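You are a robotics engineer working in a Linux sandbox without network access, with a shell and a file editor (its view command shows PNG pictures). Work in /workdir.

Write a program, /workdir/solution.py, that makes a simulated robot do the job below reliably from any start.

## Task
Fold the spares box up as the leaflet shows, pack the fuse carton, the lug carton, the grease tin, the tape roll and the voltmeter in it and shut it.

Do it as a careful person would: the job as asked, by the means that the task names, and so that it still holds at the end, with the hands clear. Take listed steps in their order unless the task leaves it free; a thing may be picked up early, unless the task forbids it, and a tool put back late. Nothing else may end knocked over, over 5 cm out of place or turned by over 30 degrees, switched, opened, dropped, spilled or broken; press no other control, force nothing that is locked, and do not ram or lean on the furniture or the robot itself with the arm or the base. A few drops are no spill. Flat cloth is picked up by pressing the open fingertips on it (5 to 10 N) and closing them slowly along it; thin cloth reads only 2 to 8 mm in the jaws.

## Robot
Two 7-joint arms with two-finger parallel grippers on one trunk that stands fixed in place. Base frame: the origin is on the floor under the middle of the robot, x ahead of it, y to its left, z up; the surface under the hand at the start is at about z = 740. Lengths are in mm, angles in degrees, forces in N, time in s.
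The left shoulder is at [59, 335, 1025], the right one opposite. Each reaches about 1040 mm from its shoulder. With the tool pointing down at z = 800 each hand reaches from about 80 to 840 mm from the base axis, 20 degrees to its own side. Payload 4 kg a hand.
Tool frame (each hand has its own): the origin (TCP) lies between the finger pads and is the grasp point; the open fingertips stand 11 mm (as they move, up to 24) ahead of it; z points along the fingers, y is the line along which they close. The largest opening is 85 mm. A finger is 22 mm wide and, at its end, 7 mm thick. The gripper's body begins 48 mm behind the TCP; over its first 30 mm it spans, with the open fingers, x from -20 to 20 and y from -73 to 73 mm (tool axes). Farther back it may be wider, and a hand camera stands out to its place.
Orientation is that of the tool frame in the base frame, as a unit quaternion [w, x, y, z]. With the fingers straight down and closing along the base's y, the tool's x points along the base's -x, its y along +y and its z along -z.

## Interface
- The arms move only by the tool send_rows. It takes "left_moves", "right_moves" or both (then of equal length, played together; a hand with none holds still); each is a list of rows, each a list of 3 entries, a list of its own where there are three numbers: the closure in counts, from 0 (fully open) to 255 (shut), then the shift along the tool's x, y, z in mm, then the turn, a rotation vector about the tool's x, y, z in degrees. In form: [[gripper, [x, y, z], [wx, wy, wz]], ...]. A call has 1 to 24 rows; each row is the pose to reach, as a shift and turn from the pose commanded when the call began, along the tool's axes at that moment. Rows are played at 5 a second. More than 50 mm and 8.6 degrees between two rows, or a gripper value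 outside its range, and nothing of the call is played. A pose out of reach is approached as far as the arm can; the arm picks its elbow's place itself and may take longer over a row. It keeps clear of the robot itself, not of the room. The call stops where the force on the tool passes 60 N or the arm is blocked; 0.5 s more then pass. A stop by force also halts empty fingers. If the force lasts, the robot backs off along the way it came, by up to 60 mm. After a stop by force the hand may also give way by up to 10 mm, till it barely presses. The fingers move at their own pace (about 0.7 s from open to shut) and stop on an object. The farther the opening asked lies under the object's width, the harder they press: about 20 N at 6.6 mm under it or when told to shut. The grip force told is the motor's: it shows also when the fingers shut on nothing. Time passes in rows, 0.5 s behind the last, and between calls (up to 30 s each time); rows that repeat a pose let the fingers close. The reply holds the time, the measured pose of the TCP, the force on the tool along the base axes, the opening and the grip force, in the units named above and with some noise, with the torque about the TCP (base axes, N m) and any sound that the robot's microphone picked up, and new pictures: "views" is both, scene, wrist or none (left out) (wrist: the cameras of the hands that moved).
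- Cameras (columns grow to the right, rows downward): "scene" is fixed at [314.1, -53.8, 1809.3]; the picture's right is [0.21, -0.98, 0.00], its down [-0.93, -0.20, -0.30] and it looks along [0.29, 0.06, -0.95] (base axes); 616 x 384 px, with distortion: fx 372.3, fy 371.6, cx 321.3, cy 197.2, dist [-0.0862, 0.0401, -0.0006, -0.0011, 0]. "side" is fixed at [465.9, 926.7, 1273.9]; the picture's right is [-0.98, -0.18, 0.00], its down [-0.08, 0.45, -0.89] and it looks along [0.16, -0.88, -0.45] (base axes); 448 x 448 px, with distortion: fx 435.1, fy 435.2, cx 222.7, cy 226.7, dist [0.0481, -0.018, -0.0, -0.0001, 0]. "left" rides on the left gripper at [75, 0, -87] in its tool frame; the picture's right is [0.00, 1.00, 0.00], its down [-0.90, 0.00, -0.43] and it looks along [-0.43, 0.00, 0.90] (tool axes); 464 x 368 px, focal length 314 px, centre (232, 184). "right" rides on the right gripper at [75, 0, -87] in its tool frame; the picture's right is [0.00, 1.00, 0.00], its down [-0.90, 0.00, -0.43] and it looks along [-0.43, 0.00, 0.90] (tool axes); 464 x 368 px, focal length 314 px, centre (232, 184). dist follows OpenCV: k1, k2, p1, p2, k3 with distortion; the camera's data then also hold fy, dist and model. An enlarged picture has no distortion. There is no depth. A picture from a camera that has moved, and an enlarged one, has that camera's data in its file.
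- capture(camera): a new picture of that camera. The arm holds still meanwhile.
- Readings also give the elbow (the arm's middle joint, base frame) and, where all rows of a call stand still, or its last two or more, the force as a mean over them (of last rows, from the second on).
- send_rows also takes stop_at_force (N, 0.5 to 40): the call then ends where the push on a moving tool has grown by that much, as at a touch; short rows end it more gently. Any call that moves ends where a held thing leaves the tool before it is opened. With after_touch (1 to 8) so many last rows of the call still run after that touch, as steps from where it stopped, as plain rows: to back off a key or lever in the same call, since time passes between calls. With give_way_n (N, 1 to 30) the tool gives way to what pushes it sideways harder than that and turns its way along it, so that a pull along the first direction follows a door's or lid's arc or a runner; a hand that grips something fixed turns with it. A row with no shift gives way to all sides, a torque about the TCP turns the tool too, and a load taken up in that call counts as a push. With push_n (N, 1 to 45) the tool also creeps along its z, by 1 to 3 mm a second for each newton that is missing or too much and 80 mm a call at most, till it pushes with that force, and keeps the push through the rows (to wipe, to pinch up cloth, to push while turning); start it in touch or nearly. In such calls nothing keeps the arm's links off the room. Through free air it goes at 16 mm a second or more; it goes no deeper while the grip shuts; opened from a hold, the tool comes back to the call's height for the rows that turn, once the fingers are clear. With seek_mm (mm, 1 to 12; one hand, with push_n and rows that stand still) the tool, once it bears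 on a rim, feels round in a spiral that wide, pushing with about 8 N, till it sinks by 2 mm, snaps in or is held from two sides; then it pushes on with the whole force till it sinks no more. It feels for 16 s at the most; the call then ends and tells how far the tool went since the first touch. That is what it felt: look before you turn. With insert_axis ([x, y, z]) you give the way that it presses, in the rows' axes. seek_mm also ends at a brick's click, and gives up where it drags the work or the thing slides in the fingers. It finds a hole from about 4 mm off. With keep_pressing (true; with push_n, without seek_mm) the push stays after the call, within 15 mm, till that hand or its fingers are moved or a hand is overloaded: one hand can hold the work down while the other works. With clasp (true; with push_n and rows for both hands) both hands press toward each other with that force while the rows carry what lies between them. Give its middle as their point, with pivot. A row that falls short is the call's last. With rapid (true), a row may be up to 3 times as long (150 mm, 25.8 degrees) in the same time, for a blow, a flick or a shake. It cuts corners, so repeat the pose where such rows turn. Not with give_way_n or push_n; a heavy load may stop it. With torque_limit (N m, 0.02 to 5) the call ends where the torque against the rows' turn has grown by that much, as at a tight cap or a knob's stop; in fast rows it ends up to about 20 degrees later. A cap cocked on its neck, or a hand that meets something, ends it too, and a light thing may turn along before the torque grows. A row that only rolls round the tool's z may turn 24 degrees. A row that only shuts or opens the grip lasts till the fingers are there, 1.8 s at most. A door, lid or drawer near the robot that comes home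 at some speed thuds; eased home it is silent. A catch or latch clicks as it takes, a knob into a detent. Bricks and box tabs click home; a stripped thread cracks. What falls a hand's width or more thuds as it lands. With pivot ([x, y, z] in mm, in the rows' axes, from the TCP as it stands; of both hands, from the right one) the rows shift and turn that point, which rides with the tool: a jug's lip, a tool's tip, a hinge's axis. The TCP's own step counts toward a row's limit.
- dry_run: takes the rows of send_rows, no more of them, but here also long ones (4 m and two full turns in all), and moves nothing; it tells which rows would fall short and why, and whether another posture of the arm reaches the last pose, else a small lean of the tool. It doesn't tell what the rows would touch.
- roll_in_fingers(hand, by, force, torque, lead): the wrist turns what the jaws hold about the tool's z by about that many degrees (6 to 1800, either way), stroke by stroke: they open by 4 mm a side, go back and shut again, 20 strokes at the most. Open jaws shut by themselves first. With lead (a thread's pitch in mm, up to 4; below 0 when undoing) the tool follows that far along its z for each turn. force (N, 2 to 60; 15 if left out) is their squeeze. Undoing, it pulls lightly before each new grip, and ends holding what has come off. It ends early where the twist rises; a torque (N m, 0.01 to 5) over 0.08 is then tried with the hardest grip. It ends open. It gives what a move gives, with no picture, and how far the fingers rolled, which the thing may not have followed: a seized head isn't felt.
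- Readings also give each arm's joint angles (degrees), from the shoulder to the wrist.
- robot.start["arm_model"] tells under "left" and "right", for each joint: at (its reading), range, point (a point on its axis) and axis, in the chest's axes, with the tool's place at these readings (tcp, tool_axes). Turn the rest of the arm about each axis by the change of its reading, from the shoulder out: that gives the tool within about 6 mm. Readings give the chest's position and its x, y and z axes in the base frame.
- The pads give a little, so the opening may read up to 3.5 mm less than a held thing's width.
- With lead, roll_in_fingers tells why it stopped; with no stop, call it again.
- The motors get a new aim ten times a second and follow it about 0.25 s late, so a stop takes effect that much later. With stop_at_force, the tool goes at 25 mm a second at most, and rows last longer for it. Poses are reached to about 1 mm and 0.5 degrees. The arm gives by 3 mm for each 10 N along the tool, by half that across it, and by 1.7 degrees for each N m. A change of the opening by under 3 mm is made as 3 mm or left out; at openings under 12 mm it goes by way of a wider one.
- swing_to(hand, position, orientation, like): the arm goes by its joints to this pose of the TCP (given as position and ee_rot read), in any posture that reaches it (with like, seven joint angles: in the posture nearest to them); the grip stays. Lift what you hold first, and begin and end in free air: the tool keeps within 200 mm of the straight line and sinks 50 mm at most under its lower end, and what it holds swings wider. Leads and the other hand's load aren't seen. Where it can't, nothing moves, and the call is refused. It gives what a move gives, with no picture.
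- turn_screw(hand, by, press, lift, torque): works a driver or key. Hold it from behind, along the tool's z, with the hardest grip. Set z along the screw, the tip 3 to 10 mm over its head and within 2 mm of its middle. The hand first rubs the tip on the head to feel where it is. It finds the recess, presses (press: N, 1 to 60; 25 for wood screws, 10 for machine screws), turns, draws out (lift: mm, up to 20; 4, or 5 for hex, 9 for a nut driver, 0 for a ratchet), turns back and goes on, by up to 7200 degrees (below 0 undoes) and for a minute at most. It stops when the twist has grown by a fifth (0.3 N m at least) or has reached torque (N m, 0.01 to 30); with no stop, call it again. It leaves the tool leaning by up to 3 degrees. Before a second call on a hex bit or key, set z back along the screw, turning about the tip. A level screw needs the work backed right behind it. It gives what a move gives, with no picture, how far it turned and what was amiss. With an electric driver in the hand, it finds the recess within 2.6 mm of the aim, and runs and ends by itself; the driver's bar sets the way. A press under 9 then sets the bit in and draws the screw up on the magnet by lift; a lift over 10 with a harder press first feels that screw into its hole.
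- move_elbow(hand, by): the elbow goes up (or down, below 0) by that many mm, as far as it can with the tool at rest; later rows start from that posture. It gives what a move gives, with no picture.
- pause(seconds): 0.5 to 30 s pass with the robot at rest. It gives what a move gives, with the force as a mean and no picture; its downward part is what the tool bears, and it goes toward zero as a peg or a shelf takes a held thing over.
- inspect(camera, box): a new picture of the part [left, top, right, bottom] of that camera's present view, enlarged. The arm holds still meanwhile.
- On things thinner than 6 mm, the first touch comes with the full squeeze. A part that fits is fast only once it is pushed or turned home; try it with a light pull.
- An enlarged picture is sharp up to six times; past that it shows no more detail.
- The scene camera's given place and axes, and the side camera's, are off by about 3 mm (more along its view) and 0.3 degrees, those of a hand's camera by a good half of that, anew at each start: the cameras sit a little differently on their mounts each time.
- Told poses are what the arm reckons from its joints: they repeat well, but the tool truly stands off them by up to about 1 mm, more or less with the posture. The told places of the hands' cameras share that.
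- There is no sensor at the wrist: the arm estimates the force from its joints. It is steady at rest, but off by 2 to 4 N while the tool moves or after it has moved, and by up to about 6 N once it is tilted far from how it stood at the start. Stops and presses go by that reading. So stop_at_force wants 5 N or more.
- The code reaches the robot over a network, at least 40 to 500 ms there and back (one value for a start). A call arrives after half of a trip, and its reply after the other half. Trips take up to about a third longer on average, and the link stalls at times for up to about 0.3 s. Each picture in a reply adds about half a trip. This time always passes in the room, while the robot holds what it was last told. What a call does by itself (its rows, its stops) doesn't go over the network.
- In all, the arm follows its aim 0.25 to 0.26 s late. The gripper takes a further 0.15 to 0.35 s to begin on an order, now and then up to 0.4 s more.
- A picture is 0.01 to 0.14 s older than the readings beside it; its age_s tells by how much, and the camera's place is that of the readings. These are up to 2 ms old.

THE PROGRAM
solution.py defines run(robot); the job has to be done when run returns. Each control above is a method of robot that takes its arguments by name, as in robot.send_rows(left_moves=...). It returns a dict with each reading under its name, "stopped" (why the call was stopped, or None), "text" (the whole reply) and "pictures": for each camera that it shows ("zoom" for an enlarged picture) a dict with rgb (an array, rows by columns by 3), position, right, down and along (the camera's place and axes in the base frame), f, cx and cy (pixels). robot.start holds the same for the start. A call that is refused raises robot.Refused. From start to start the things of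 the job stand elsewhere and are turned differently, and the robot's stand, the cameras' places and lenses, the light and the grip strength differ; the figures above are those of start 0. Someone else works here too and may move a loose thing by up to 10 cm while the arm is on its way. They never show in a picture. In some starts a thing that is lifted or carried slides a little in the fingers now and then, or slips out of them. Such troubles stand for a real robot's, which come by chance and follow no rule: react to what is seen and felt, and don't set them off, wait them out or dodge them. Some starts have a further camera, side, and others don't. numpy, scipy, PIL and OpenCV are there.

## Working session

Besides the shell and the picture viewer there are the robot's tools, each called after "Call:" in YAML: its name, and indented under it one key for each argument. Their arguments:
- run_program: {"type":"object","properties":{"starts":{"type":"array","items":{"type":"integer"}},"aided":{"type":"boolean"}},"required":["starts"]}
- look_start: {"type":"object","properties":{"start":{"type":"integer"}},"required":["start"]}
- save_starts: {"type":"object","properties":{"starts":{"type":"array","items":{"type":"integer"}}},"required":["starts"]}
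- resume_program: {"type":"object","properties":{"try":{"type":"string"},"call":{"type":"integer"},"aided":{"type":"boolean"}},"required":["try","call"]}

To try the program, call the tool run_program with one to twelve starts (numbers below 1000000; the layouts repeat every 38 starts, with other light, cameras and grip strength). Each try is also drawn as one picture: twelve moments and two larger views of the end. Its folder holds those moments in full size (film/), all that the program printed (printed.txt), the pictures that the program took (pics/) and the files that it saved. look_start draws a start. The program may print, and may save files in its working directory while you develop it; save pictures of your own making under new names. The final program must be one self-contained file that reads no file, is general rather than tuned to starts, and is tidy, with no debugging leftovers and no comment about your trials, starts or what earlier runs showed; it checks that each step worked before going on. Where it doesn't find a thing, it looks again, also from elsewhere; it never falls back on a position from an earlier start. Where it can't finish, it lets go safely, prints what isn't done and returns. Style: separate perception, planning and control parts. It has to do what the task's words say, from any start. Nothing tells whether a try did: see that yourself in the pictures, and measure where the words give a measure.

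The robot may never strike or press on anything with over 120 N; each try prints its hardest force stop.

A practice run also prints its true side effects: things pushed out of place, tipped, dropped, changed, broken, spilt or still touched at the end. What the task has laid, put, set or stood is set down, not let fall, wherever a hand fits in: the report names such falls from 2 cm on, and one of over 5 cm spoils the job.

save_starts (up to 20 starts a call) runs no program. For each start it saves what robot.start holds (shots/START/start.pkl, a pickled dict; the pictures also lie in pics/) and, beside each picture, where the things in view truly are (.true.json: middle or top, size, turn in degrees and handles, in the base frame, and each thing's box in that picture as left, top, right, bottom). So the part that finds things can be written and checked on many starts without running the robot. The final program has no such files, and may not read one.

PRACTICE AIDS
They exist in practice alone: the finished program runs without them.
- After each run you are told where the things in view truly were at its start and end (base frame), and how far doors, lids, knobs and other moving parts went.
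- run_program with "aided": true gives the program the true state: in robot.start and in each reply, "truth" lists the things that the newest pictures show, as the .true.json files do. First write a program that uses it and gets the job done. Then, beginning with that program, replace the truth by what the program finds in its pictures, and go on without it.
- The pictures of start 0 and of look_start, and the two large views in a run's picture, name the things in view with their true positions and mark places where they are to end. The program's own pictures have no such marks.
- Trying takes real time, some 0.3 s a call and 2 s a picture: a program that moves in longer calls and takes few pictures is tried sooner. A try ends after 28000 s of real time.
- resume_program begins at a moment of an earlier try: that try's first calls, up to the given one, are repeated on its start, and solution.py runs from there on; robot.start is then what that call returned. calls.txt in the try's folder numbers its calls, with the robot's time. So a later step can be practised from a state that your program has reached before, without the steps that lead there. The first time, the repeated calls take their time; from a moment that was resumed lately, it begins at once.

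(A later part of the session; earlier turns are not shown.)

```bash
cd /workdir; cat d3/plan.py d3/job.py
```

```text
# ======================================================================== planning: the table

Spot = namedtuple('Spot', 'x y yaw')     # where something lies, in the base frame

SHOULDER = {LEFT: vec(60, 335, 1025), RIGHT: vec(60, -335, 1025)}
WRIST = vec(0, 0, -310)         # the wrist's middle in the tool's frame
REACH = 705                     # the farthest that the wrist should go from its shoulder
STAND = (420, 193)              # width and depth of the leaflet's stand

BLANK = [strip(148, -131, 125), strip(104, -174, 296), strip(135, 125, 252)]
FINGER_ROOM = BLANK + [strip(215, -20, 20), strip(180, 130, 205), strip(75, -205, 0)]
HAND_ROOM = BLANK + [strip(235, 0, 165), strip(170, 0, 200)]


def distance(rectangles, spot, points):
    """From each of the points to the nearest of the rectangles, which are given in the spot's own frame."""
    local = on_table(*spot).inverse().at(points)[..., :2]
    nearest = np.inf
    for corners in rectangles:
        beyond = np.maximum(np.min(corners, axis=0) - local, local - np.max(corners, axis=0))
        nearest = np.minimum(nearest, np.linalg.norm(np.maximum(beyond, 0), axis=-1) + np.minimum(beyond.max(axis=-1), 0))
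    return nearest


def rim_points(rectangles, spot):
    corners = np.array(rectangles, float)
    points = np.concatenate([corners + t * (np.roll(corners, 1, axis=1) - corners) for t in np.arange(0, 1, 0.125)])
    return on_table(*spot).at(np.pad(points.reshape(-1, 2), ((0, 0), (0, 1))))


def footprint(name):
    spare = SPARES[name]
    shrink = 0.88 if spare.round else 1
    return [strip(shrink * spare.length / 2, -shrink * spare.width / 2, shrink * spare.width / 2)]


def from_stand(stand, points):
    """Distance from the stand, whose spot is the right end of its front edge, with x along that edge."""
    return distance([[(0, 0), (STAND[0], -STAND[1])]], stand, points) if stand else np.full(np.shape(points)[:-1], np.inf)


def between(first, last, t):
    """The blank part of the way from one spot to another, turning about its middle."""
    a, b = (on_table(*spot).at(MIDDLE) for spot in (first, last))
    yaw = first.yaw + t * wrap(last.yaw - first.yaw)
    x, y, _ = a + t * (b - a) - rotation(UP * yaw) @ MIDDLE
    return Spot(x, y, yaw)


def sweep(route):
    """The spots that the blank passes along a route."""
    spots = []
    for a, b in zip(route, route[1:]):
        length = np.hypot(b.x - a.x, b.y - a.y) + 4 * abs(wrap(b.yaw - a.yaw))
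        spots += [between(a, b, t) for t in span(0, 1, 40 / max(length, 40))]
    return spots


def room_left(route, points):
    """How far the points stay from the blank on its route, and from the fingers' room at its end."""
    gaps = [distance(BLANK, spot, points) for spot in sweep(route)]
    return np.min(gaps + [distance(FINGER_ROOM, route[-1], points)], axis=0)


def in_the_way(route, spares):
    names = list(spares)
    points = np.array([rim_points(footprint(name), spares[name]) for name in names])
    return [name for name, gap in zip(names, room_left(route, points).min(axis=1)) if gap < 8]


def plan_route(blank, spares, stand):
    """Where the blank is to be folded, and its way there: clear of the stand and, if it can be, of the spares."""
    def squeeze(shape, spot, margin):
        return max(0, margin - from_stand(stand, rim_points(shape, spot)).min())

    def cost(route):
        goal = route[-1]
        margin = min(15, from_stand(stand, rim_points(BLANK, blank)).min())
        return (squeeze(HAND_ROOM, goal, 15) + max(squeeze(BLANK, spot, margin) for spot in sweep(route))
                + 4 * len(in_the_way(route, spares)) + 3 * len(route) + 0.01 * np.hypot(goal.x - blank.x, goal.y - blank.y)
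                + ((goal.y + 50) / 55) ** 2 + ((goal.x - 495) / 12) ** 2)
    goals = [Spot(x, y, SQUARE) for x in (475, 485, 495, 505) for y in range(-190, 11, 10)]
    goals = sorted(goals, key=lambda goal: cost([blank, goal]))[:3]
    routes = [[blank, goal] for goal in goals]
    for goal, t, dx, dy in itertools.product(goals[:1], (0, 0.5, 1), (-80, -40, 0, 40), (-100, -50, 0, 50)):
        via = between(blank, goal, 0.5)
        via = between(via, Spot(via.x, via.y, blank.yaw + t * wrap(goal.yaw - blank.yaw)), 1)
        routes.append([blank, Spot(via.x + dx, via.y + dy, via.yaw), goal])
    return min(routes, key=cost)


def parking(name, spares, stand, route, limit=720):
    """The nearest free spot for a spare, no nearer to the table's front edge than things are known to lie."""
    spot = spares[name]
    front = min([other.x for other in spares.values()] + [route[0].x - 30])
    grid = np.array([(x, y, TABLE) for x in np.arange(front, limit, 10) for y in np.arange(-480, 441, 10)])
    room = [room_left(route, grid) - 55, from_stand(stand, grid) - 85]
    room += [np.hypot(grid[:, 0] - other.x, grid[:, 1] - other.y) - 110 for key, other in spares.items() if key != name]
    cost = np.hypot(grid[:, 0] - spot.x, grid[:, 1] - spot.y) - 20 * np.minimum(0, room).sum(axis=0)
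    return Spot(*grid[cost.argmin(), :2], spot.yaw)


def stretch(s, pose):
    return np.linalg.norm(pose.at(WRIST) - SHOULDER[s])


def in_reach(s, pose):
    """The pose, leaned about the fingertips toward its shoulder as far as the reach asks."""
    axis = np.cross(UP, SHOULDER[s] - pose.p)
    for lean in range(0, 40, 2):
        leaned = hinged(pose.at(TIP), axis / np.linalg.norm(axis), lean) * pose
        if stretch(s, leaned) < REACH:
            break
    return leaned


def upright(s, x, y, height, jaws):
    """The upright hand with the jaws along that direction of the base frame."""
    return placed(vec(x, y, TABLE + height), rotation(UP * jaws) @ np.column_stack([Y, X, -UP]))


def finger_room(name, jaws, spares, stand):
    """The gap between the open fingers round a spare and whatever lies near it."""
    spot, reach = spares[name], SPARES[name].length / 2 + 21
    points = rim_points([strip(reach, -12, 12)], Spot(spot.x, spot.y, jaws))
    gaps = [distance(footprint(key), other, points).min() for key, other in spares.items() if key != name]
    return min(gaps + [from_stand(stand, points).min() - 10, 25])


def plan_grasp(name, spares, stand, goal, present):
    """The hand and the jaws' directions at the spare and at its goal; `present` has the hands' turns."""
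    spare, spot = SPARES[name], spares[name]
    options = []
    for s, first, last in itertools.product(NAME, range(0, 360, 15 if spare.round else 180), (0, 180)):
        pick, place = spot.yaw + spare.jaws + first, goal.yaw + spare.jaws + last
        poses = upright(s, spot.x, spot.y, 100, pick), upright(s, goal.x, goal.y, 100, place)
        headings = [lean_and_heading(s, R)[1] for R in (present[s], poses[0].R, poses[1].R)]
        camera = from_stand(stand, poses[0].at(95 * X))
        cost = (max(stretch(s, pose) for pose in poses) + 0.5 * stretch(s, poses[0])
                + 0.1 * np.abs(np.diff(headings)).sum() + 5 * sum(max(0, abs(h - 30) - 110) for h in headings[1:])
                - 5 * finger_room(name, pick, spares, stand) + 5 * max(0, 10 - camera))
        options.append((cost, s, pick, place))
    return min(options)[1:]


# ======================================================================== the job

POSTURE = vec(-9, 21, 0, 75, -25, 88, 101)      # joint angles for the survey pose with the elbow up
WORK = on_table(0, 0, SQUARE)                   # the base frame with the box's directions
GRASP_HEIGHT = 6                                # of the fingertips over the foot of a spare


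class Unfinished(Exception):
    """The job can't be carried on."""


def survey_pose(s, shift=(0, 0)):
    return placed(vec(s * 250 + shift[0], 520 + shift[1], 340), hand(s, INWARD, 25))


def drag_blank(arms, first, last):
    """Press two fingers on the blank and slide it."""
    turn = wrap(last.yaw - first.yaw)
    across = rotation(UP * (SQUARE - first.yaw - turn / 2)) @ X

    def way(s):
        spots = [between(first, last, t) for t in span(0, 1, 1 / count)]
        points = [WORK.inverse().at(on_table(*spot).at(MIDDLE + s * 80 * across + CARD * UP)) for spot in spots]
        touches = [pressing(point, hand(s, INWARD, 35), 9) for point in points]
        return touches[0] + [touch[-1] for touch in touches + touches[-1:]] + touches[-1][2::-1]
    count = max(2, (np.hypot(last.x - first.x, last.y - first.y) + 2 * abs(turn)) / 15)
    hands, ways = Hands(arms, WORK), {s: way(s) for s in NAME}
    hands.reach({s: way[:1] for s, way in ways.items()}, 60)
    hands.go({s: way[1:] for s, way in ways.items()})


class Job:
    def __init__(self, robot):
        self.arms = Arms(robot)
        self.eyes = Eyes(self.arms)
        self.packed = []

    @property
    def hands(self):
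        return Hands(self.arms, on_table(*self.eyes.box))

    def angle(self, name):
        return self.eyes.angles.get(name, 0)

    # ---------------------------------------------------------------- looking

    def take_posture(self):
        """Bring both hands high over the table, cameras inward, elbows up and wrists the right way round."""
        arms = self.arms
        rolls = {s: arms.joints(s)[6] for s in NAME}
        ways = {}
        for s in NAME:
            here = WORK.inverse() * arms.aim[s]
            here = here.shifted(0, 0, max(0, 220 - here.at(TIP)[2])).gripping(SHUT)
            heading = lean_and_heading(s, here.R)[1]
            roll = s * (INWARD - heading)
            ways[s] = [here]
        Hands(arms, WORK).go(ways)

    def run(self):
        pass
```

```bash
cd /workdir; cat d2/dbg.py d2/mk.py; cat d3/mock.py; ls tmp | head -80; cat tmp/t2.py
```

```text
import pickle
np.set_printoptions(precision=1, suppress=True, linewidth=200)
D = dict(hide=('ear', 'wall top', 'inner', 'front wall', 't side'), n=0, box=None, truth={}, quiet=False)
def note(r):
    for t in r.get('truth') or []: D['truth'][t['name']] = t
def ang(r):
    T = [t for t in r.get('truth') or [] if not any(k in t['name'] for k in D.get('hide', ()))]
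    return ' '.join(f"{''.join(w[0] for w in t['name'][11:].split())}={t['now']:.0f}" for t in T if 'now' in t and abs(t['now']) > 1.4) + ''.join(f" B{t['centre'][0]:.0f},{t['centre'][1]:.0f},{t['centre'][2]:.0f}/{t['yaw']:.0f}/{t['tilt']}" for t in T if t['name'] == 'spares box')
def LOG(arms, ways):
    r = arms.reply; D['n'] += 1; note(r)
    D.setdefault('aims', {})[round(r['time_s'], 1)] = {s: (a.p.tolist(), a.R.tolist(), a.grip) for s, a in arms.aim.items()}; pickle.dump(D['aims'], open('aims.pkl', 'wb'))
    D.setdefault('q', []).append((r['time_s'], {s: (arms.aim[s].p, arms.aim[s].R, arms.joints(s)) for s in NAME})); pickle.dump(D['q'], open('q.pkl', 'wb'))
    if D['quiet'] and not r['stopped'] and 'out of reach' not in r['text']: return
    B = D['box'] or Pose([0,0,0], np.eye(3))
    out = f"#{D['n']} {r['time_s']:.0f}s"
    for s in ways:
        m = B.inverse() * arms.measured(s); F = B.R.T @ arms.force(s)
        out += f" {NAME[s][0].upper()}({','.join(f'{v:.0f}' for v in m.at([0,0,23.6]))}) F({','.join(f'{v:.0f}' for v in F)})" + (f" op{arms.opening(s):.0f}" if 1 < arms.opening(s) < 84 else '') + (' j' + ','.join(f'{v:.0f}' for v in arms.joints(s)[4:]) if D.get('joints') else '')
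    extra = [l[:170] for l in r['text'].split('\n') if l and not l.startswith(('left_', 'right_', 'time_s', 'chest', 'left joints', 'right joints', 'stopped in', 'stops so', 'all rows', 'played', 'done'))]
    print(out, ang(r), (r['stopped'] or '')[:100], *extra)
def truebox():
    T = D['truth']; t = T['spares box']; yaw = t['yaw']
    D['box'] = box_frame(t['centre'][0], t['centre'][1], yaw)
    return D['box']
def project(c, P):
    d = P - c['position']; z = d @ c['along']; x = d @ c['right'] / z; y = d @ c['down'] / z
    if 'dist' in c:
        k1, k2, p1, p2, k3 = c['dist']; r2 = x * x + y * y; k = 1 + k1 * r2 + k2 * r2 ** 2 + k3 * r2 ** 3
        x, y = x * k + 2 * p1 * x * y + p2 * (r2 + 2 * x * x), y * k + p1 * (r2 + 2 * y * y) + 2 * p2 * x * y
    return np.stack([c['cx'] + c['f'] * x, c['cy'] + c.get('fy', c['f']) * y], -1)
SHOTS = []
def snap(arms, cam, P=None, rad=200, name=None):
    r = arms.robot
    if P is None or cam not in D:
        x = r.capture(camera=cam); D['n'] += 1; note(x); p = D[cam] = x['pictures'][cam]
    if P is not None:
        c = D[cam]; P = D['box'].at(P)
        uv = project(c, P[None])[0]; k = rad * c['f'] / ((P - c['position']) @ c['along']); H, W = c['rgb'].shape[:2]
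        x = r.inspect(camera=cam, box=[int(b) for b in (max(0, uv[0] - k), max(0, uv[1] - k * H / W), min(W, uv[0] + k), min(H, uv[1] + k * H / W))]); D['n'] += 1
        p = x['pictures']['zoom']; note(x)
    if name: pickle.dump((p, x.get('truth')), open(name + '.pkl', 'wb'))
    im = p['rgb'][:, :, ::-1]; im = cv2.resize(im, (int(im.shape[1] * 400 / im.shape[0]), 400)); im = (255 * (im / 255) ** 0.75).astype('u1')
    cv2.putText(im, f"#{D['n']}", (5, 20), 0, 0.6, (0, 255, 255), 2)
    SHOTS.append(im)
    rows, cur = [], []
    for i in SHOTS:
        if sum(a.shape[1] for a in cur) + i.shape[1] > 1700: rows.append(cur); cur = []
        cur.append(i)
    rows = [np.hstack(r) for r in rows + [cur]]; W = max(r.shape[1] for r in rows)
    cv2.imwrite('all.png', np.vstack([np.pad(r, ((0, 0), (0, W - r.shape[1]), (0, 0))) for r in rows]))
    return p
def begin(robot):
    n = RESUME
    D['n'] = n; note(robot.start); arms = Arms(robot)
    if n:
        for s, a in AIMS.items(): arms.aim[s] = Pose(a[0], np.array(a[1]), a[2])
        for s in NAME:
            if np.linalg.norm(arms.force(s)) < 6 and np.linalg.norm(arms.aim[s].p - arms.measured(s).p) > 4: arms.aim[s] = arms.measured(s).gripping(arms.aim[s].grip); print('resync', s)
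        snap(arms, 'scene'); SHOTS.clear()
    return arms, truebox()

import sys, pickle, ast, glob, os
args = sys.argv[1:]; head = 'RESUME = 0\n'
if args[0][0].isdigit():
    d = glob.glob(f'/workdir/runs/{int(args[0]):03d}_*')[0]; call = int(args[1]); args = args[2:]
    t = [float(l.split()[1]) for l in open(d + '/calls.txt') if l.split()[0] == str(call)][0]
    aims = pickle.load(open(d + '/aims.pkl', 'rb')); k = max(k for k in aims if k <= t + 0.35)
    head = f'RESUME = {call}\nAIMS = {aims[k]!r}\n'; print(os.path.basename(d), call, t, k)
src = head + ''.join(open('/workdir/d2/' + a + '.py').read() for a in args)
ast.parse(src); open('/workdir/solution.py', 'w').write(src)
"""Kinematic stand-in for the robot: differential IK, no contacts."""
import numpy as np, pickle
from scipy.spatial.transform import Rotation as Rot
def rodr(a, t):
    x, y, z = a; c, s = np.cos(t), np.sin(t); C = 1 - c
    return np.array([[c + x * x * C, x * y * C - z * s, x * z * C + y * s], [y * x * C + z * s, c + y * y * C, y * z * C - x * s], [z * x * C - y * s, z * y * C + x * s, c + z * z * C]])
class Chain:
    def __init__(s, start, hand):
        m = start['arm_model'][hand]
        s.at = np.array(m['at']); s.P = np.array(m['point']) + start['chest position']; s.A = np.array([a / np.linalg.norm(a) for a in np.array(m['axis'])])
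        s.tcp = np.array(m['tcp']) + start['chest position']; s.T = np.array(m['tool_axes']).T
        s.lo, s.hi = np.array(m['range']).T
    def fk(s, q):
        R = np.eye(3); t = np.zeros(3); P = np.empty((7, 3)); A = np.empty((7, 3)); d = np.radians(q - s.at)
        for j in range(7):
            P[j] = R @ s.P[j] + t; A[j] = R @ s.A[j]
            R = R @ rodr(s.A[j], d[j]); t = P[j] - R @ s.P[j]
        return R @ s.tcp + t, R @ s.T, P, A
    def step(s, q, p, R, iters=4):
        for i in range(iters):
            p1, R1, P, A = s.fk(q)
            e = np.r_[(p - p1) / 300, Rot.from_matrix(R @ R1.T).as_rotvec()]
            if np.abs(e).max() < 1e-4: break
            J = np.vstack([np.cross(A, p1 - P).T / 300, A.T])
            dq = J.T @ np.linalg.solve(J @ J.T + 1e-4 * np.eye(6), e)
            dq *= min(1, 0.3 / max(1e-9, np.abs(dq).max()))
            q = np.clip(q + np.degrees(dq), s.lo, s.hi)
        return q
class Refused(Exception): pass
class Mock:
    Refused = Refused
    def __init__(s, n=4, q=None):
        s.start = pickle.load(open(f'/workdir/shots/{n}/start.pkl', 'rb'))
        s.c = {h: Chain(s.start, h) for h in ('left', 'right')}
        s.q = {h: np.array(s.start[h + '_joint angles'], float) for h in s.c}
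        if q: s.q.update(q)
        s.cmd = {h: s.c[h].fk(s.q[h])[:2] for h in s.c}; s.g = {h: 0 for h in s.c}; s.t = 0; s.trace = []
        s.start = {**s.start, **s.reply()}
    def reply(s, text=''):
        r = dict(time_s=s.t, stopped=None, text=text, pictures={})
        for h in s.c:
            p, R, P, A = s.c[h].fk(s.q[h]); x, y, z, w = Rot.from_matrix(R).as_quat()
            r.update({h + '_position': p.tolist(), h + '_ee_rot': [w, x, y, z], h + '_contact_force': [0, 0, 0], h + '_opening': 85 - s.g[h] / 3, h + '_joint angles': s.q[h].tolist(), h + '_elbow': P[3].tolist(), h + '_finger_force': 0})
        return r
    def send_rows(s, left_moves=None, right_moves=None, **kw):
        rows = {h: m for h, m in (('left', left_moves), ('right', right_moves)) if m}
        n = len(next(iter(rows.values()))); assert n <= 24 and all(len(m) == n for m in rows.values())
        base = dict(s.cmd); text = ''; k = 3 if kw.get('rapid') else 1
        for i in range(n):
            for h, m in rows.items():
                g, d, w = m[i]; p0, R0 = base[h]; pa, Ra = s.cmd[h]
                p, R = p0 + R0 @ d, R0 @ Rot.from_rotvec(np.radians(w)).as_matrix()
                v = Rot.from_matrix(Ra.T @ R).as_rotvec()
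                roll = np.hypot(v[0], v[1]) < 1e-3 and np.linalg.norm(p - pa) < 0.1
                assert np.linalg.norm(p - pa) <= 50 * k and np.degrees(np.linalg.norm(v)) <= max(24 if roll else 0, 8.6 * k), (h, i, p - pa, np.degrees(v))
                for t in ((0.5, 1) if k == 1 else np.arange(1, 7) / 6):
                    s.q[h] = s.c[h].step(s.q[h], pa + (p - pa) * t, Ra @ Rot.from_rotvec(v * t).as_matrix())
                s.cmd[h] = p, R; s.g[h] = g
                p1, R1, _, _ = s.c[h].fk(s.q[h])
                if np.linalg.norm(p1 - p) > 2 or Rot.from_matrix(R1.T @ R).magnitude() > 0.02: text = f'{h} row {i} out of reach {s.q[h].round()}'
            s.t += 0.2
            s.trace.append((s.t, {h: (s.q[h].copy(), s.cmd[h], s.g[h]) for h in s.c}))
        s.t += 0.9
        return s.reply(text)
    def pause(s, seconds): s.t += seconds + 0.3; return s.reply()
    def swing_to(s, hand, position, orientation, like):
        w, x, y, z = orientation; R = Rot.from_quat([x, y, z, w]).as_matrix()
        s.q[hand] = s.c[hand].step(np.array(like, float), np.array(position), R, 50); s.cmd[hand] = np.array(position), R; s.t += 6
        return s.reply()
a.png
blank.png
geo.py
m0.png
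m18.png
m27.png
m36.png
m9.png
mont.py
p1.txt
p2.txt
pack.py
rect.py
stitch.py
t1.py
t2.py
import sys,numpy as np; sys.path.insert(0,'/workdir/d3')
from mock import *
exec(''.join(open(f'/workdir/d3/{n}.py').read() for n in ('geom','model','poses','ctrl','fold')))
np.set_printoptions(precision=0,suppress=True,linewidth=200)
def posture(c,pose,psi,s):
    q=np.array([0,40,-20,85,0,55,80.]); q=c.step(q,pose.p,pose.R,60)
    def sw(q):
        p,R,P,A=c.fk(q); S,E,W=P[1],P[3],P[5]; a=(W-S)/np.linalg.norm(W-S); e=(E-S)-a*((E-S)@a); u=UP-a*a[2]; u/=np.linalg.norm(u); o=s*np.cross(a,u)
        return np.degrees(np.arctan2(e@o,e@u))
    for i in range(200):
        e=psi-sw(q)
        if abs(e)<.5: break
        q2=q.copy(); q2[2]-=np.clip(e,-5,5)*1.0; q=c.step(q2,pose.p,pose.R,6)
    return q,sw
def overlook(s,y=60): return placed(vec(s*100,y,190),hand(s,INWARD,38))
def main(X0,y0,psi,verbose=True):
    m=Mock(4); F=on_table(X0,y0,SQUARE); q={}; SW={}
    for s in NAME: q[NAME[s]],SW[s]=posture(m.c[NAME[s]],on_table(520,0,SQUARE)*placed(vec(s*260,0,340),hand(s,INWARD,25)),psi[s],s)
    print(q); m=Mock(4,q); arms=Arms(m); H=Hands(arms,F)
    look=lambda: H.reach({s:[overlook(s)] for s in NAME},110)
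    steps=[('edge',lambda:tilt_by_edge(H)),0,('tilt',lambda:tilt_by_side(H,LEFT)),0,('sides',lambda:[fold_side(H,s) for s in NAME]),0,('ears',lambda:[fold_ear(H,s,e) for s in NAME for e in(-1,1)]),0,
      ('roll',lambda:roll_front_wall(H)),('sq',lambda:squeeze_front_wall(H)),('tabs',lambda:press_tabs(H)),0,('flap',lambda:fold_flap(H)),0,('wings',lambda:[fold_wing(H,s,15) for s in NAME]),0,('lower',lambda:lower_lid(H,15)),('tuck',lambda:tuck_flap(H)),0]
    look()
    for st in steps:
        name,f=st or ('look',look); n=len(m.trace); t=m.t
        try: f()
        except Blocked as e: print(name,'BLOCKED',arms.reply['text'])
        out=f'{name:6s}{m.t-t:5.1f}s'
        for s in NAME:
            Q=np.array([d[NAME[s]][0] for _,d in m.trace[n:]])
            out+=f" | psi{SW[s](Q[-1]):4.0f} "+' '.join(f'j{j+1}[{Q[:,j].min():4.0f},{Q[:,j].max():4.0f}]' for j in (3,4,5,6))
        if verbose or st: print(out)
    print(m.t); return m
if __name__=='__main__': main(float(sys.argv[1]),float(sys.argv[2]),{LEFT:float(sys.argv[3]),RIGHT:float(sys.argv[4])},len(sys.argv)>5)
```

View /workdir/start0/pics/000_scene.png

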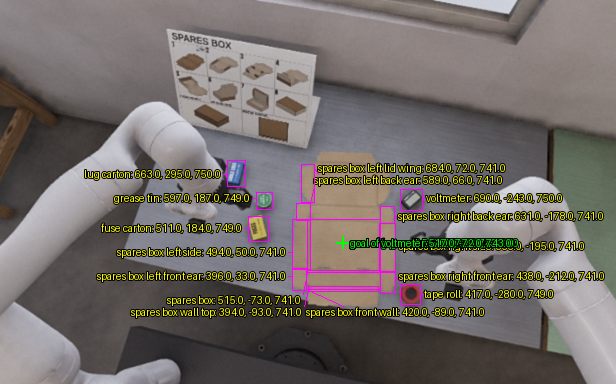

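```bash
cd /workdir; ls shots/0 shots/0/pics; python -c "
import json
d=json.load(open('shots/0/pics/000_scene.true.json'))
print(json.dumps(d)[:5000])
"; ls runs | tail -30
```

```text
shots/0:
pics
start.pkl

shots/0/pics:
000_left.json
000_left.png
000_left.true.json
000_right.json
000_right.png
000_right.true.json
000_scene.json
000_scene.png
000_scene.true.json
000_side.json
000_side.png
000_side.true.json
{"time_s": 0.0, "things": [{"name": "spares box", "centre": [515.0, -73.0, 741.0], "size": [203.0, 148.0, 3.0], "yaw": -80.0, "tilt": 0, "foot_top_z": [740.0, 743.0], "box": [307, 219, 380, 272]}, {"name": "fuse carton", "centre": [511.0, 184.0, 749.0], "size": [66.0, 40.0, 18.0], "yaw": 29.0, "tilt": 0, "foot_top_z": [740.0, 758.0], "box": [248, 216, 268, 241]}, {"name": "spares box inside", "top": [517.0, -72.0, 743.0], "size": [176.0, 111.0], "yaw": -80.0}, {"name": "lug carton", "centre": [663.0, 295.0, 750.0], "size": [70.0, 38.0, 20.0], "yaw": 3.0, "tilt": 0, "foot_top_z": [740.0, 760.0], "box": [227, 160, 245, 186]}, {"name": "grease tin", "centre": [597.0, 187.0, 749.0], "size": [48.0, 48.0, 19.0], "yaw": 16.0, "tilt": 0, "foot_top_z": [740.0, 759.0], "box": [256, 192, 272, 209]}, {"name": "tape roll", "centre": [417.0, -280.0, 749.0], "size": [52.0, 52.0, 19.0], "yaw": 30.0, "tilt": 0, "foot_top_z": [740.0, 759.0], "box": [400, 284, 420, 304]}, {"name": "voltmeter", "centre": [690.0, -243.0, 750.0], "size": [58.0, 36.0, 20.0], "yaw": 143.0, "tilt": 0, "foot_top_z": [740.0, 760.0], "box": [400, 189, 422, 210]}, {"name": "spares box right front ear", "centre": [438.0, -212.0, 741.0], "handles": [[416.0, -211.0, 741.0]], "moves": "turns", "axis": [-0.17, 0.99, 0.0], "pivot": [467.0, -208.0, 741.0], "now": -0.0, "shut_open": [90.0, 0.0], "box": [380, 271, 395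, 293]}, {"name": "spares box left side", "centre": [494.0, 50.0, 741.0], "moves": "turns", "axis": [0.99, 0.17, 0.0], "pivot": [498.0, 27.0, 741.0], "now": 0.0, "shut_open": [90.0, 0.0], "box": [292, 219, 310, 269]}, {"name": "spares box left back ear", "centre": [589.0, 66.0, 741.0], "handles": [[609.0, 60.0, 741.0]], "moves": "turns", "axis": [0.17, -0.99, 0.0], "pivot": [563.0, 62.0, 741.0], "now": 0.0, "shut_open": [90.0, 0.0], "box": [296, 203, 310, 220]}, {"name": "spares box right side", "centre": [536.0, -195.0, 741.0], "moves": "turns", "axis": [-0.99, -0.17, 0.0], "pivot": [532.0, -173.0, 741.0], "now": 0.0, "shut_open": [90.0, 0.0], "box": [379, 223, 395, 272]}, {"name": "spares box left front ear", "centre": [396.0, 33.0, 741.0], "handles": [[376.0, 20.0, 741.0]], "moves": "turns", "axis": [-0.17, 0.99, 0.0], "pivot": [424.0, 38.0, 741.0], "now": -0.0, "shut_open": [90.0, 0.0], "box": [292, 268, 306, 290]}, {"name": "spares box right back ear", "centre": [631.0, -178.0, 741.0], "handles": [[649.0, -171.0, 741.0]], "moves": "turns", "axis": [0.17, -0.99, 0.0], "pivot": [606.0, -183.0, 741.0], "now": 0.0, "shut_open": [90.0, 0.0], "box": [380, 206, 394, 223]}, {"name": "spares box left lid wing", "centre": [684.0, 72.0, 741.0], "handles": [[692.0, 86.0, 741.0]], "moves": "turns", "axis": [0.99, 0.17, 0.0], "pivot": [684.0, 55.0, 741.0], "now": 0.0, "shut_open": [90.0, 0.0], "box": [301, 164, 314, 202]}, {"name": "spares box front wall", "centre": [420.0, -89.0, 741.0], "moves": "turns", "axis": [-0.17, 0.99, 0.0], "pivot": [442.0, -85.0, 741.0], "now": -0.0, "shut_open": [90.0, 0.0], "box": [306, 270, 380, 289]}, {"name": "spares box wall top", "centre": [394.0, -93.0, 741.0], "moves": "turns", "axis": [-0.17, 0.99, 0.0], "pivot": [398.0, -93.0, 741.0], "now":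 -0.0, "shut_open": [90.0, 0.0], "box": [308, 286, 378, 291]}]}
003_start0
004_start4
005_start4
006_start4
007_start4
008_start4
009_start4
010_start4
011_start4
012_start4
013_start4
014_start4
015_start4
016_start4
017_start4
018_start4
019_start4
020_start4
021_start4
022_start4
023_start4
024_start4
025_start4
026_start4
027_start4
028_start4
```

```bash
cd /workdir; ls pics runs/003_start0 runs/003_start0/pics | head -60; cat d2/steps.py | head -120
```

```text
pics:

runs/003_start0:
blank.png
blankr.png
blanks.png
calls.txt
film
film.png
leaf.png
leafa.png
leafb.png
leafc.png
leafd.png
pics
printed.txt
solution.py

runs/003_start0/pics:
000_left.json
000_left.png
000_right.json
000_right.png
000_scene.json
000_scene.png
000_side.json
000_side.png
001_zoom.json
001_zoom.png
002_zoom.json
002_zoom.png
003_zoom.json
003_zoom.png
004_zoom.json
004_zoom.png
005_zoom.json
005_zoom.png
006_zoom.json
006_zoom.png
007_zoom.json
007_zoom.png
008_zoom.json
008_zoom.png
def setup(arms):
    ways = {}
    for s in NAME:
        a = arms.aim[s]; j7 = arms.joints(s)[6]
        want = s * 90.0
        total = want if j7 > 0 else want - s * 360
        ways[s] = [Pose(a.p, a.R @ turn(UP, total * k), SHUT) for k in (0.33, 0.66, 1)]
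    arms.move(ways)

def split(s, R):
    """A tool turn as a lean (rotation vector from straight down) and the heading of its camera."""
    axis = np.cross(-UP, R[:, 2])
    lean = axis * np.degrees(np.arctan2(np.linalg.norm(axis), -R[2, 2])) / max(np.linalg.norm(axis), 1e-9)
    x = Rotation.from_rotvec(-np.radians(lean)).apply(R[:, 0])
    return lean, (s * np.degrees(np.arctan2(-x[0], x[1])) + 140) % 360 - 140

def join(s, lean, heading):
    return Rotation.from_rotvec(np.radians(lean)).as_matrix() @ frame(-UP, [-sin(s * heading), cos(s * heading), 0])

def approach(W, s, pose, height=80):
    """Up, roll, across and to a place above the pose."""
    here = W.aim(s); here = here.shifted(0, 0, max(0, height - here.at([0, 0, 23.6])[2]))
    there = pose.shifted(0, 0, max(0, height - pose.at([0, 0, 23.6])[2]))
    (lean, a), (_, b) = split(s, here.R), split(s, pose.R)
    way = [here]
    if abs(b - a) > 25:
        way += [Pose(here.p, join(s, lean, h), pose.grip) for h in span(a, b, 92)[1:]]
    return way + [there]

def tilt_one(W):
    hold = W.press(LEFT, -101, 0, 45)
    R = stick(RIGHT, 0); t = [11, 0, 23.6]
    W.go({LEFT: approach(W, LEFT, hold[0]) + hold, RIGHT: approach(W, RIGHT, placed([158, 30, 0], R, t)) + [placed([158, 30, 8], R, t)]})
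    L = 248.8 - 7
    arc = lambda a, L=L: placed([-101.5 + L * cos(a), 30, L * sin(a) - 0.5], R, t)
    W.go({RIGHT: [placed([152, 30, 0], R, t), arc(0), arc(0)]}, mm=4)
    W.go({RIGHT: [arc(a) for a in [.5, 1, 1.5, 2, 3, 4] + list(span(5.5, 42, 2.2))]})
    W.go({RIGHT: [arc(42)] * 5 + [arc(a) for a in span(40, 0.5, 3)] + [arc(0.5, L + 25)]})


def tilt_two(W, s=LEFT):
    H = scoop(s, 35)
    hold = W.press(-s, -s * 101, 0, 45)
    W.go({s: approach(W, s, placed([s * 160, 0, 4], *H)) + [placed([s * 158, 0, 4], *H)], -s: approach(W, -s, hold[0]) + hold})
    crease = Crease([-s * 101.5, 0, 1.5], [s, 0, 0], UP)
    arc = lambda a: placed(crease.point + 230 * crease.along(a) + [0, 0, 2.5], *H)
    W.go({s: [placed([s * 144, 0, 4], *H), placed([s * 135, 0, 4], *H)] + [arc(a) for a in span(3, 45, 4)] + [arc(45)] * 6})
    W.go({s: [arc(a) for a in span(42, 3, 4)] + [placed([s * 137, 0, 4], *H)]})

def fold_side(W, s, top=160):
    arms = W.arms
    H = scoop(s, 35)
    side = Crease([s * 101.5, 0, 1.5], [s, 0, 0], UP)
    hold = W.press(-s, 0, 0, 45)
    ways = {-s: approach(W, -s, hold[0]) + hold}
    way = []
    if np.linalg.norm(W.aim(s).p - placed([s * 137, 0, 4], *H).p) > 3:
        ways[s] = approach(W, s, placed([s * 160, 0, 4], *H)) + [placed([s * 158, 0, 4], *H)]
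        way = [placed([s * 146, 0, 4], *H), placed([s * 137, 0, 4], *H)]
    W.go(ways)
    arc = lambda a, r=35: placed(side.point + r * side.along(a) + 1.5 * side.outward(a), *scoop(s, np.interp(a, [125, 160], [35, 22])))
    W.go({s: way + [arc(a) for a in span(15, top, 10)]})
    arms.wait(4)
    W.go({s: [arc(a) for a in span(top - 12, 80, 14)] + [arc(80).shifted(s * 20, 0, 5)]})

def fold_ears(W, s, top=158, side=87):
    R = scoop(s, 0)[0]
    hold = W.press(-s, -s * 5, 0, 40)
    for e in (-1, 1):
        ear = Crease([s * (101.5 + 15 / np.tan(np.radians(side))), e * 70.6, 14], [0, e, 0], [-s, 0, 0])
        r = 44 if e < 0 else 40
        first = ear.push(-25, r, R, 10)
        ways = {s: approach(W, s, first) + [first]}
        if e < 0: ways[-s] = approach(W, -s, hold[0]) + hold
        W.go(ways)
        W.go({s: [ear.push(a, r, R) for a in span(-20, top, 14)]})
        W.arms.wait(4)
        W.go({s: [ear.push(a, r, R) for a in span(top - 15, 80, 20)] + [ear.push(80, r, R, 6)]})



FX = -62
def front_lean(a):
    return frame([0, sin(a), -cos(a)], [1, 0, 0])

def front_wall(W):
    arms = W.arms
    Rp = frame([0, -sin(18), -cos(18)], [0, 1, 0])
    at = lambda z, g, dx=0: placed([-101.5 + dx, 32, z], Rp, [0, 0, 23.6], g)
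    X, lean = FX, front_lean
    wait = touching([X, -190, 3], UP, lean(35))
    W.go({RIGHT: approach(W, RIGHT, wait) + [wait], LEFT: approach(W, LEFT, at(10, counts(50), -3))})
    W.go({LEFT: [at(40, counts(50), -3), at(10, counts(50), -1)]})
    W.go({LEFT: [at(10, SHUT)]})
    W.go({LEFT: [at(10 + 203 * sin(a), SHUT, 203 * (1 - cos(a))) for a in (2, 5, 9, 12)]})
    W.go({RIGHT: [wait.shifted(0, 15, 0), wait.shifted(0, 28, 0)]})
    front = Crease([X, -74, 1.5], [0, -1, 0], UP)
    W.go({LEFT: [at(10 + 203 * sin(a), SHUT, 203 * (1 - cos(a))) for a in (8, 4, 1)] + [at(3, SHUT), at(-4, SHUT)]})
    way = [front.push(a, 80, lean(35)) for a in span(16, 90, 9)]
    top = Crease([X, -74, 46.8], [0, -1, 0], UP)
    way += [top.push(90 + a, 42, lean(np.interp(a, [0, 90], [35, 0]))) for a in span(0, 90, 12)]
    wall = Crease([X, -67.4, 46.8], [0, -1, 0], UP)
    W.go({RIGHT: way})
    snap(arms, 'side', [0, -80, 40], 150)
    W.go({RIGHT: [wall.push(180 + a, 35, lean(0)) for a in span(0, 30, 6)]})
    W.go({RIGHT: [wall.push(180 + a, 35, lean(0)) for a in span(36, 54, 6)]})
    snap(arms, 'side', [0, -80, 40], 150)
    arms.wait(2)
    W.go({RIGHT: [wall.push(180 + a, 35, lean(0)) for a in (30, 0)] + [placed([X, y, z], lean(a), [0, 0, 23.6]) for y, z, a in ((-50, 75, 5), (-80, 90, 12), (-110, 95, 20))]})
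    snap(arms, 'side', [0, -80, 40], 150)

def lock_wall(W):
    arms = W.arms; X, lean = FX, front_lean
    inner = int(np.sign(lean(0)[1, 1]))
    T = lambda y, z, a, w: placed([X, y, z], lean(a), [0, -inner * max(w, 10) / 2, tip_z(w)], counts(w))
    W.go({RIGHT: [T(-140, 80, 25, 42), T(-135, 60, 25, 42), T(-125, 45, 25, 42)]})
    W.go({RIGHT: [T(-110, 42, 25, 42), T(-95, 42, 25, 42), T(-84, 42, 25, 42), T(-76, 41, 25, 42)]})
    snap(arms, 'side', [0, -80, 40], 150)
    W.go({RIGHT: [T(-75, 36, 22, 42), T(-75, 31, 18, 42), T(-75, 27, 14, 42)]})
    snap(arms, 'side', [0, -80, 40], 150)
```

View /workdir/runs/003_start0/leaf.png

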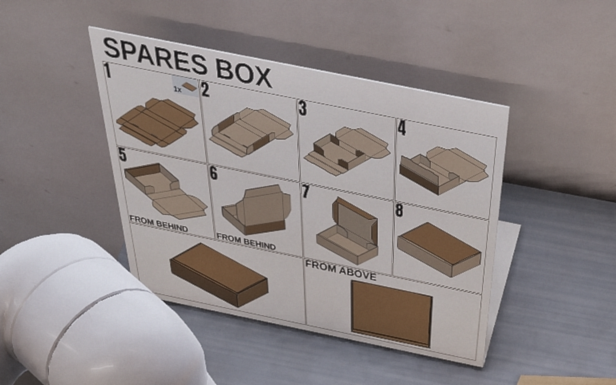

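```bash
cd /workdir; python -c "
import json,pickle,glob
import numpy as np
for n in range(38):
    T={}
    for f in glob.glob(f'shots/{n}/pics/*.true.json'):
        for t in json.load(open(f))['things']: T[t['name']]=t
    s=pickle.load(open(f'shots/{n}/start.pkl','rb'))
    l=T.get('leaflet')
    print(n,T['spares box']['centre'][:2],T['spares box']['yaw'],l and (l['centre'],l['size'],l['yaw']),s['left_ee_rot']==[0,0,1,0],np.round(s['left_joint angles'])[[2,5,6]],np.round(s['right_joint angles'])[[2,5,6]],[k for k in T if not k.startswith('spares') and k not in ('leaflet','fuse carton','lug carton','grease tin','tape roll','voltmeter')], 'side' in s['pictures'])
print(s.keys()); print(s['pictures']['left'].keys()); print(s['text'])
"; cat runs/028_start4/printed.txt | tail -20; tail -5 runs/028_start4/calls.txt
```

```text
0 [515.0, -73.0] -80.0 None True [-40.  79. 150.] [-75.  89. 142.] [] True
1 [597.0, -42.0] -76.0 None False [-52.  84. 143.] [-45.  81. 143.] [] True
2 [576.0, 68.0] -100.0 None False [  65.   78. -146.] [-16.  85. 141.] [] True
3 [580.0, -12.0] -140.0 ([728.0, 364.0, 873.0], [420.0, 193.0, 265.0], -73.0) True [-59.  79. 147.] [-51.  78. 142.] [] True
4 [493.0, 21.0] -90.0 None False [  38.   78. -163.] [-34.  75. 141.] [] True
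5 [586.0, -1.0] -116.0 None False [-69.  82. 146.] [-38.  76. 144.] [] True
6 [479.0, -5.0] -95.0 None True [-65.  77. 140.] [-34.  82. 140.] [] True
7 [524.0, -95.0] -96.0 ([748.0, 265.0, 873.0], [420.0, 193.0, 265.0], -101.0) False [-31.  77. 141.] [  73.   80. -140.] [] True
8 [485.0, -36.0] -97.0 None False [-41.  70. 150.] [-44.  81. 143.] [] True
9 [587.0, 19.0] -140.0 None False [-47.  83. 154.] [-39.  83. 141.] [] True
10 [538.0, -72.0] -66.0 None False [-44.  78. 139.] [-49.  74. 143.] [] True
11 [575.0, -79.0] -92.0 None True [-32.  76. 142.] [-57.  76. 153.] [] True
12 [389.0, 22.0] -103.0 ([809.0, 341.0, 873.0], [420.0, 193.0, 265.0], -85.0) False [-64.  80. 149.] [-48.  78. 142.] [] True
13 [589.0, -6.0] -145.0 ([785.0, 381.0, 873.0], [420.0, 193.0, 265.0], -95.0) True [  57.   79. -149.] [ -1.  81. 135.] [] True
14 [578.0, -54.0] -122.0 None False [-42.  81. 146.] [-58.  74. 142.] [] True
15 [558.0, 60.0] -85.0 None False [-51.  76. 152.] [-35.  77. 141.] [] True
16 [364.0, 13.0] -103.0 ([744.0, 385.0, 873.0], [420.0, 193.0, 265.0], -83.0) False [-30.  69. 160.] [-37.  81. 140.] [] True
17 [409.0, -111.0] -94.0 None False [-43.  83. 139.] [-86.  88. 139.] [] True
18 [494.0, 27.0] -95.0 None True [  69.   85. -144.] [-44.  80. 141.] [] True
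19 [503.0, -53.0] -95.0 ([759.0, 312.0, 873.0], [420.0, 193.0, 265.0], -107.0) False [-42.  72. 142.] [-53.  78. 143.] [] True
20 [478.0, 8.0] -114.0 ([750.0, 371.0, 873.0], [420.0, 193.0, 265.0], -103.0) False [  43.   75. -158.] [-40.  77. 140.] [] True
21 [369.0, 82.0] -97.0 ([730.0, 468.0, 873.0], [420.0, 193.0, 265.0], -100.0) False [  57.   84. -150.] [ -3.  80. 135.] [] True
22 [427.0, -103.0] -88.0 None False [-19.  71. 137.] [-82.  88. 139.] [] True
23 [633.0, -25.0] 105.0 None True [-48.  75. 155.] [-50.  81. 144.] [] True
24 [555.0, 8.0] -149.0 ([719.0, 364.0, 873.0], [420.0, 193.0, 265.0], -85.0) False [-60.  81. 160.] [-31.  78. 141.] [] True
25 [530.0, 17.0] -113.0 None True [-25.  76. 160.] [-53.  80. 142.] [] True
26 [540.0, 87.0] -102.0 None False [  37.   80. -163.] [-24.  80. 141.] [] True
27 [585.0, 76.0] -98.0 None False [  47.   74. -160.] [-22.  71. 136.] [] True
28 [397.0, 47.0] -106.0 ([745.0, 332.0, 873.0], [420.0, 193.0, 265.0], -82.0) False [-82.  88. 142.] [-28.  82. 142.] [] True
29 [564.0, -45.0] -108.0 None True [-44.  82. 138.] [-62.  80. 146.] [] True
30 [589.0, -81.0] -90.0 None True [-38.  80. 148.] [-52.  77. 140.] [] True
31 [458.0, 12.0] -96.0 None False [-39.  78. 155.] [-41.  78. 143.] [] True
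32 [559.0, -46.0] -109.0 ([835.0, 379.0, 873.0], [420.0, 193.0, 265.0], -89.0) True [-46.  76. 153.] [-76.  84. 135.] [] True
33 [518.0, -137.0] 172.0 None False [-28.  78. 141.] [  68.   77. -151.] [] True
34 [559.0, 91.0] -110.0 None False [  65.   83. -154.] [-32.  82. 140.] [] True
35 [446.0, -69.0] -118.0 None False [-29.  84. 144.] [-54.  78. 148.] [] True
36 [388.0, 59.0] -70.0 ([788.0, 419.0, 873.0], [420.0, 193.0, 265.0], -89.0) False [  64.   77. -148.] [ -6.  77. 135.] [] True
37 [526.0, 6.0] -97.0 None True [-67.  87. 141.] [-38.  79. 142.] [] True
dict_keys(['stopped', 'text', 'time_s', 'left_position', 'left_ee_rot', 'left_contact_force', 'left_wrist_torque', 'left_opening', 'left_finger_force', 'left_joint angles', 'left_elbow', 'right_position', 'right_ee_rot', 'right_contact_force', 'right_wrist_torque', 'right_opening', 'right_finger_force', 'right_joint angles', 'right_elbow', 'chest position', 'chest axes', 'pictures', 'arm_model'])
dict_keys(['position', 'right', 'down', 'along', 'f', 'cx', 'cy', 'age_s', 'rgb'])
time_s: 0.0
left_position: [489.7, 234.7, 1062.8]
left_ee_rot: [0.0, 0.0, 1.0, 0.0]
left_contact_force: [0.0, 0.0, 0.0]
left_wrist_torque: [0.0, 0.0, 0.0]
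left_opening: 85.3
left_finger_force: 0.0
left_joint angles: [-26.7, 31.6, -67.2, 80.1, 28.9, 87.0, 141.3]
left_elbow: [248.1, 435.0, 1386.1]
right_position: [527.1, -132.6, 1011.6]
right_ee_rot: [0.0, -0.001, 1.0, 0.0]
right_contact_force: [0.0, 0.0, 0.0]
right_wrist_torque: [0.0, 0.0, 0.0]
right_opening: 85.3
right_finger_force: 0.0
right_joint angles: [1.5, 33.5, -38.0, 73.9, 20.2, 79.2, 141.5]
right_elbow: [289.0, -330.9, 1377.8]
chest position: [0.1, 0.1, 1024.8]
chest axes: [[1.0, 0.0004, 0.0], [-0.0004, 1.0, 0.0], [0.0, 0.0, 1.0]]
#132 297s R(12,-30,43) F(2,1,5) j-138,-58,18 bw=89 l=94 lf=86 rlw=97 B495,22,741/-84/0 
#133 301s bw=89 l=94 lf=86 rlw=97 B495,22,741/-84/0 
#134 303s R(12,-31,131) F(2,-2,2) j-143,-69,22 L(-43,102,95) F(-0,1,-1) j8,47,69 bw=87 l=94 lf=86 llw=96 B495,22,741/-84/0 
#137 315s bw=87 l=94 lf=86 llw=96 B495,22,741/-84/0 
#139 346s bw=87 l=94 lf=86 llw=96 B495,22,741/-84/0 
#141 348s bw=87 l=94 lf=86 llw=96 B495,22,741/-84/0 
137 314.8 s pause
138 315.1 s capture
139 346.0 s pause
140 346.2 s inspect
141 348.1 s pause
```

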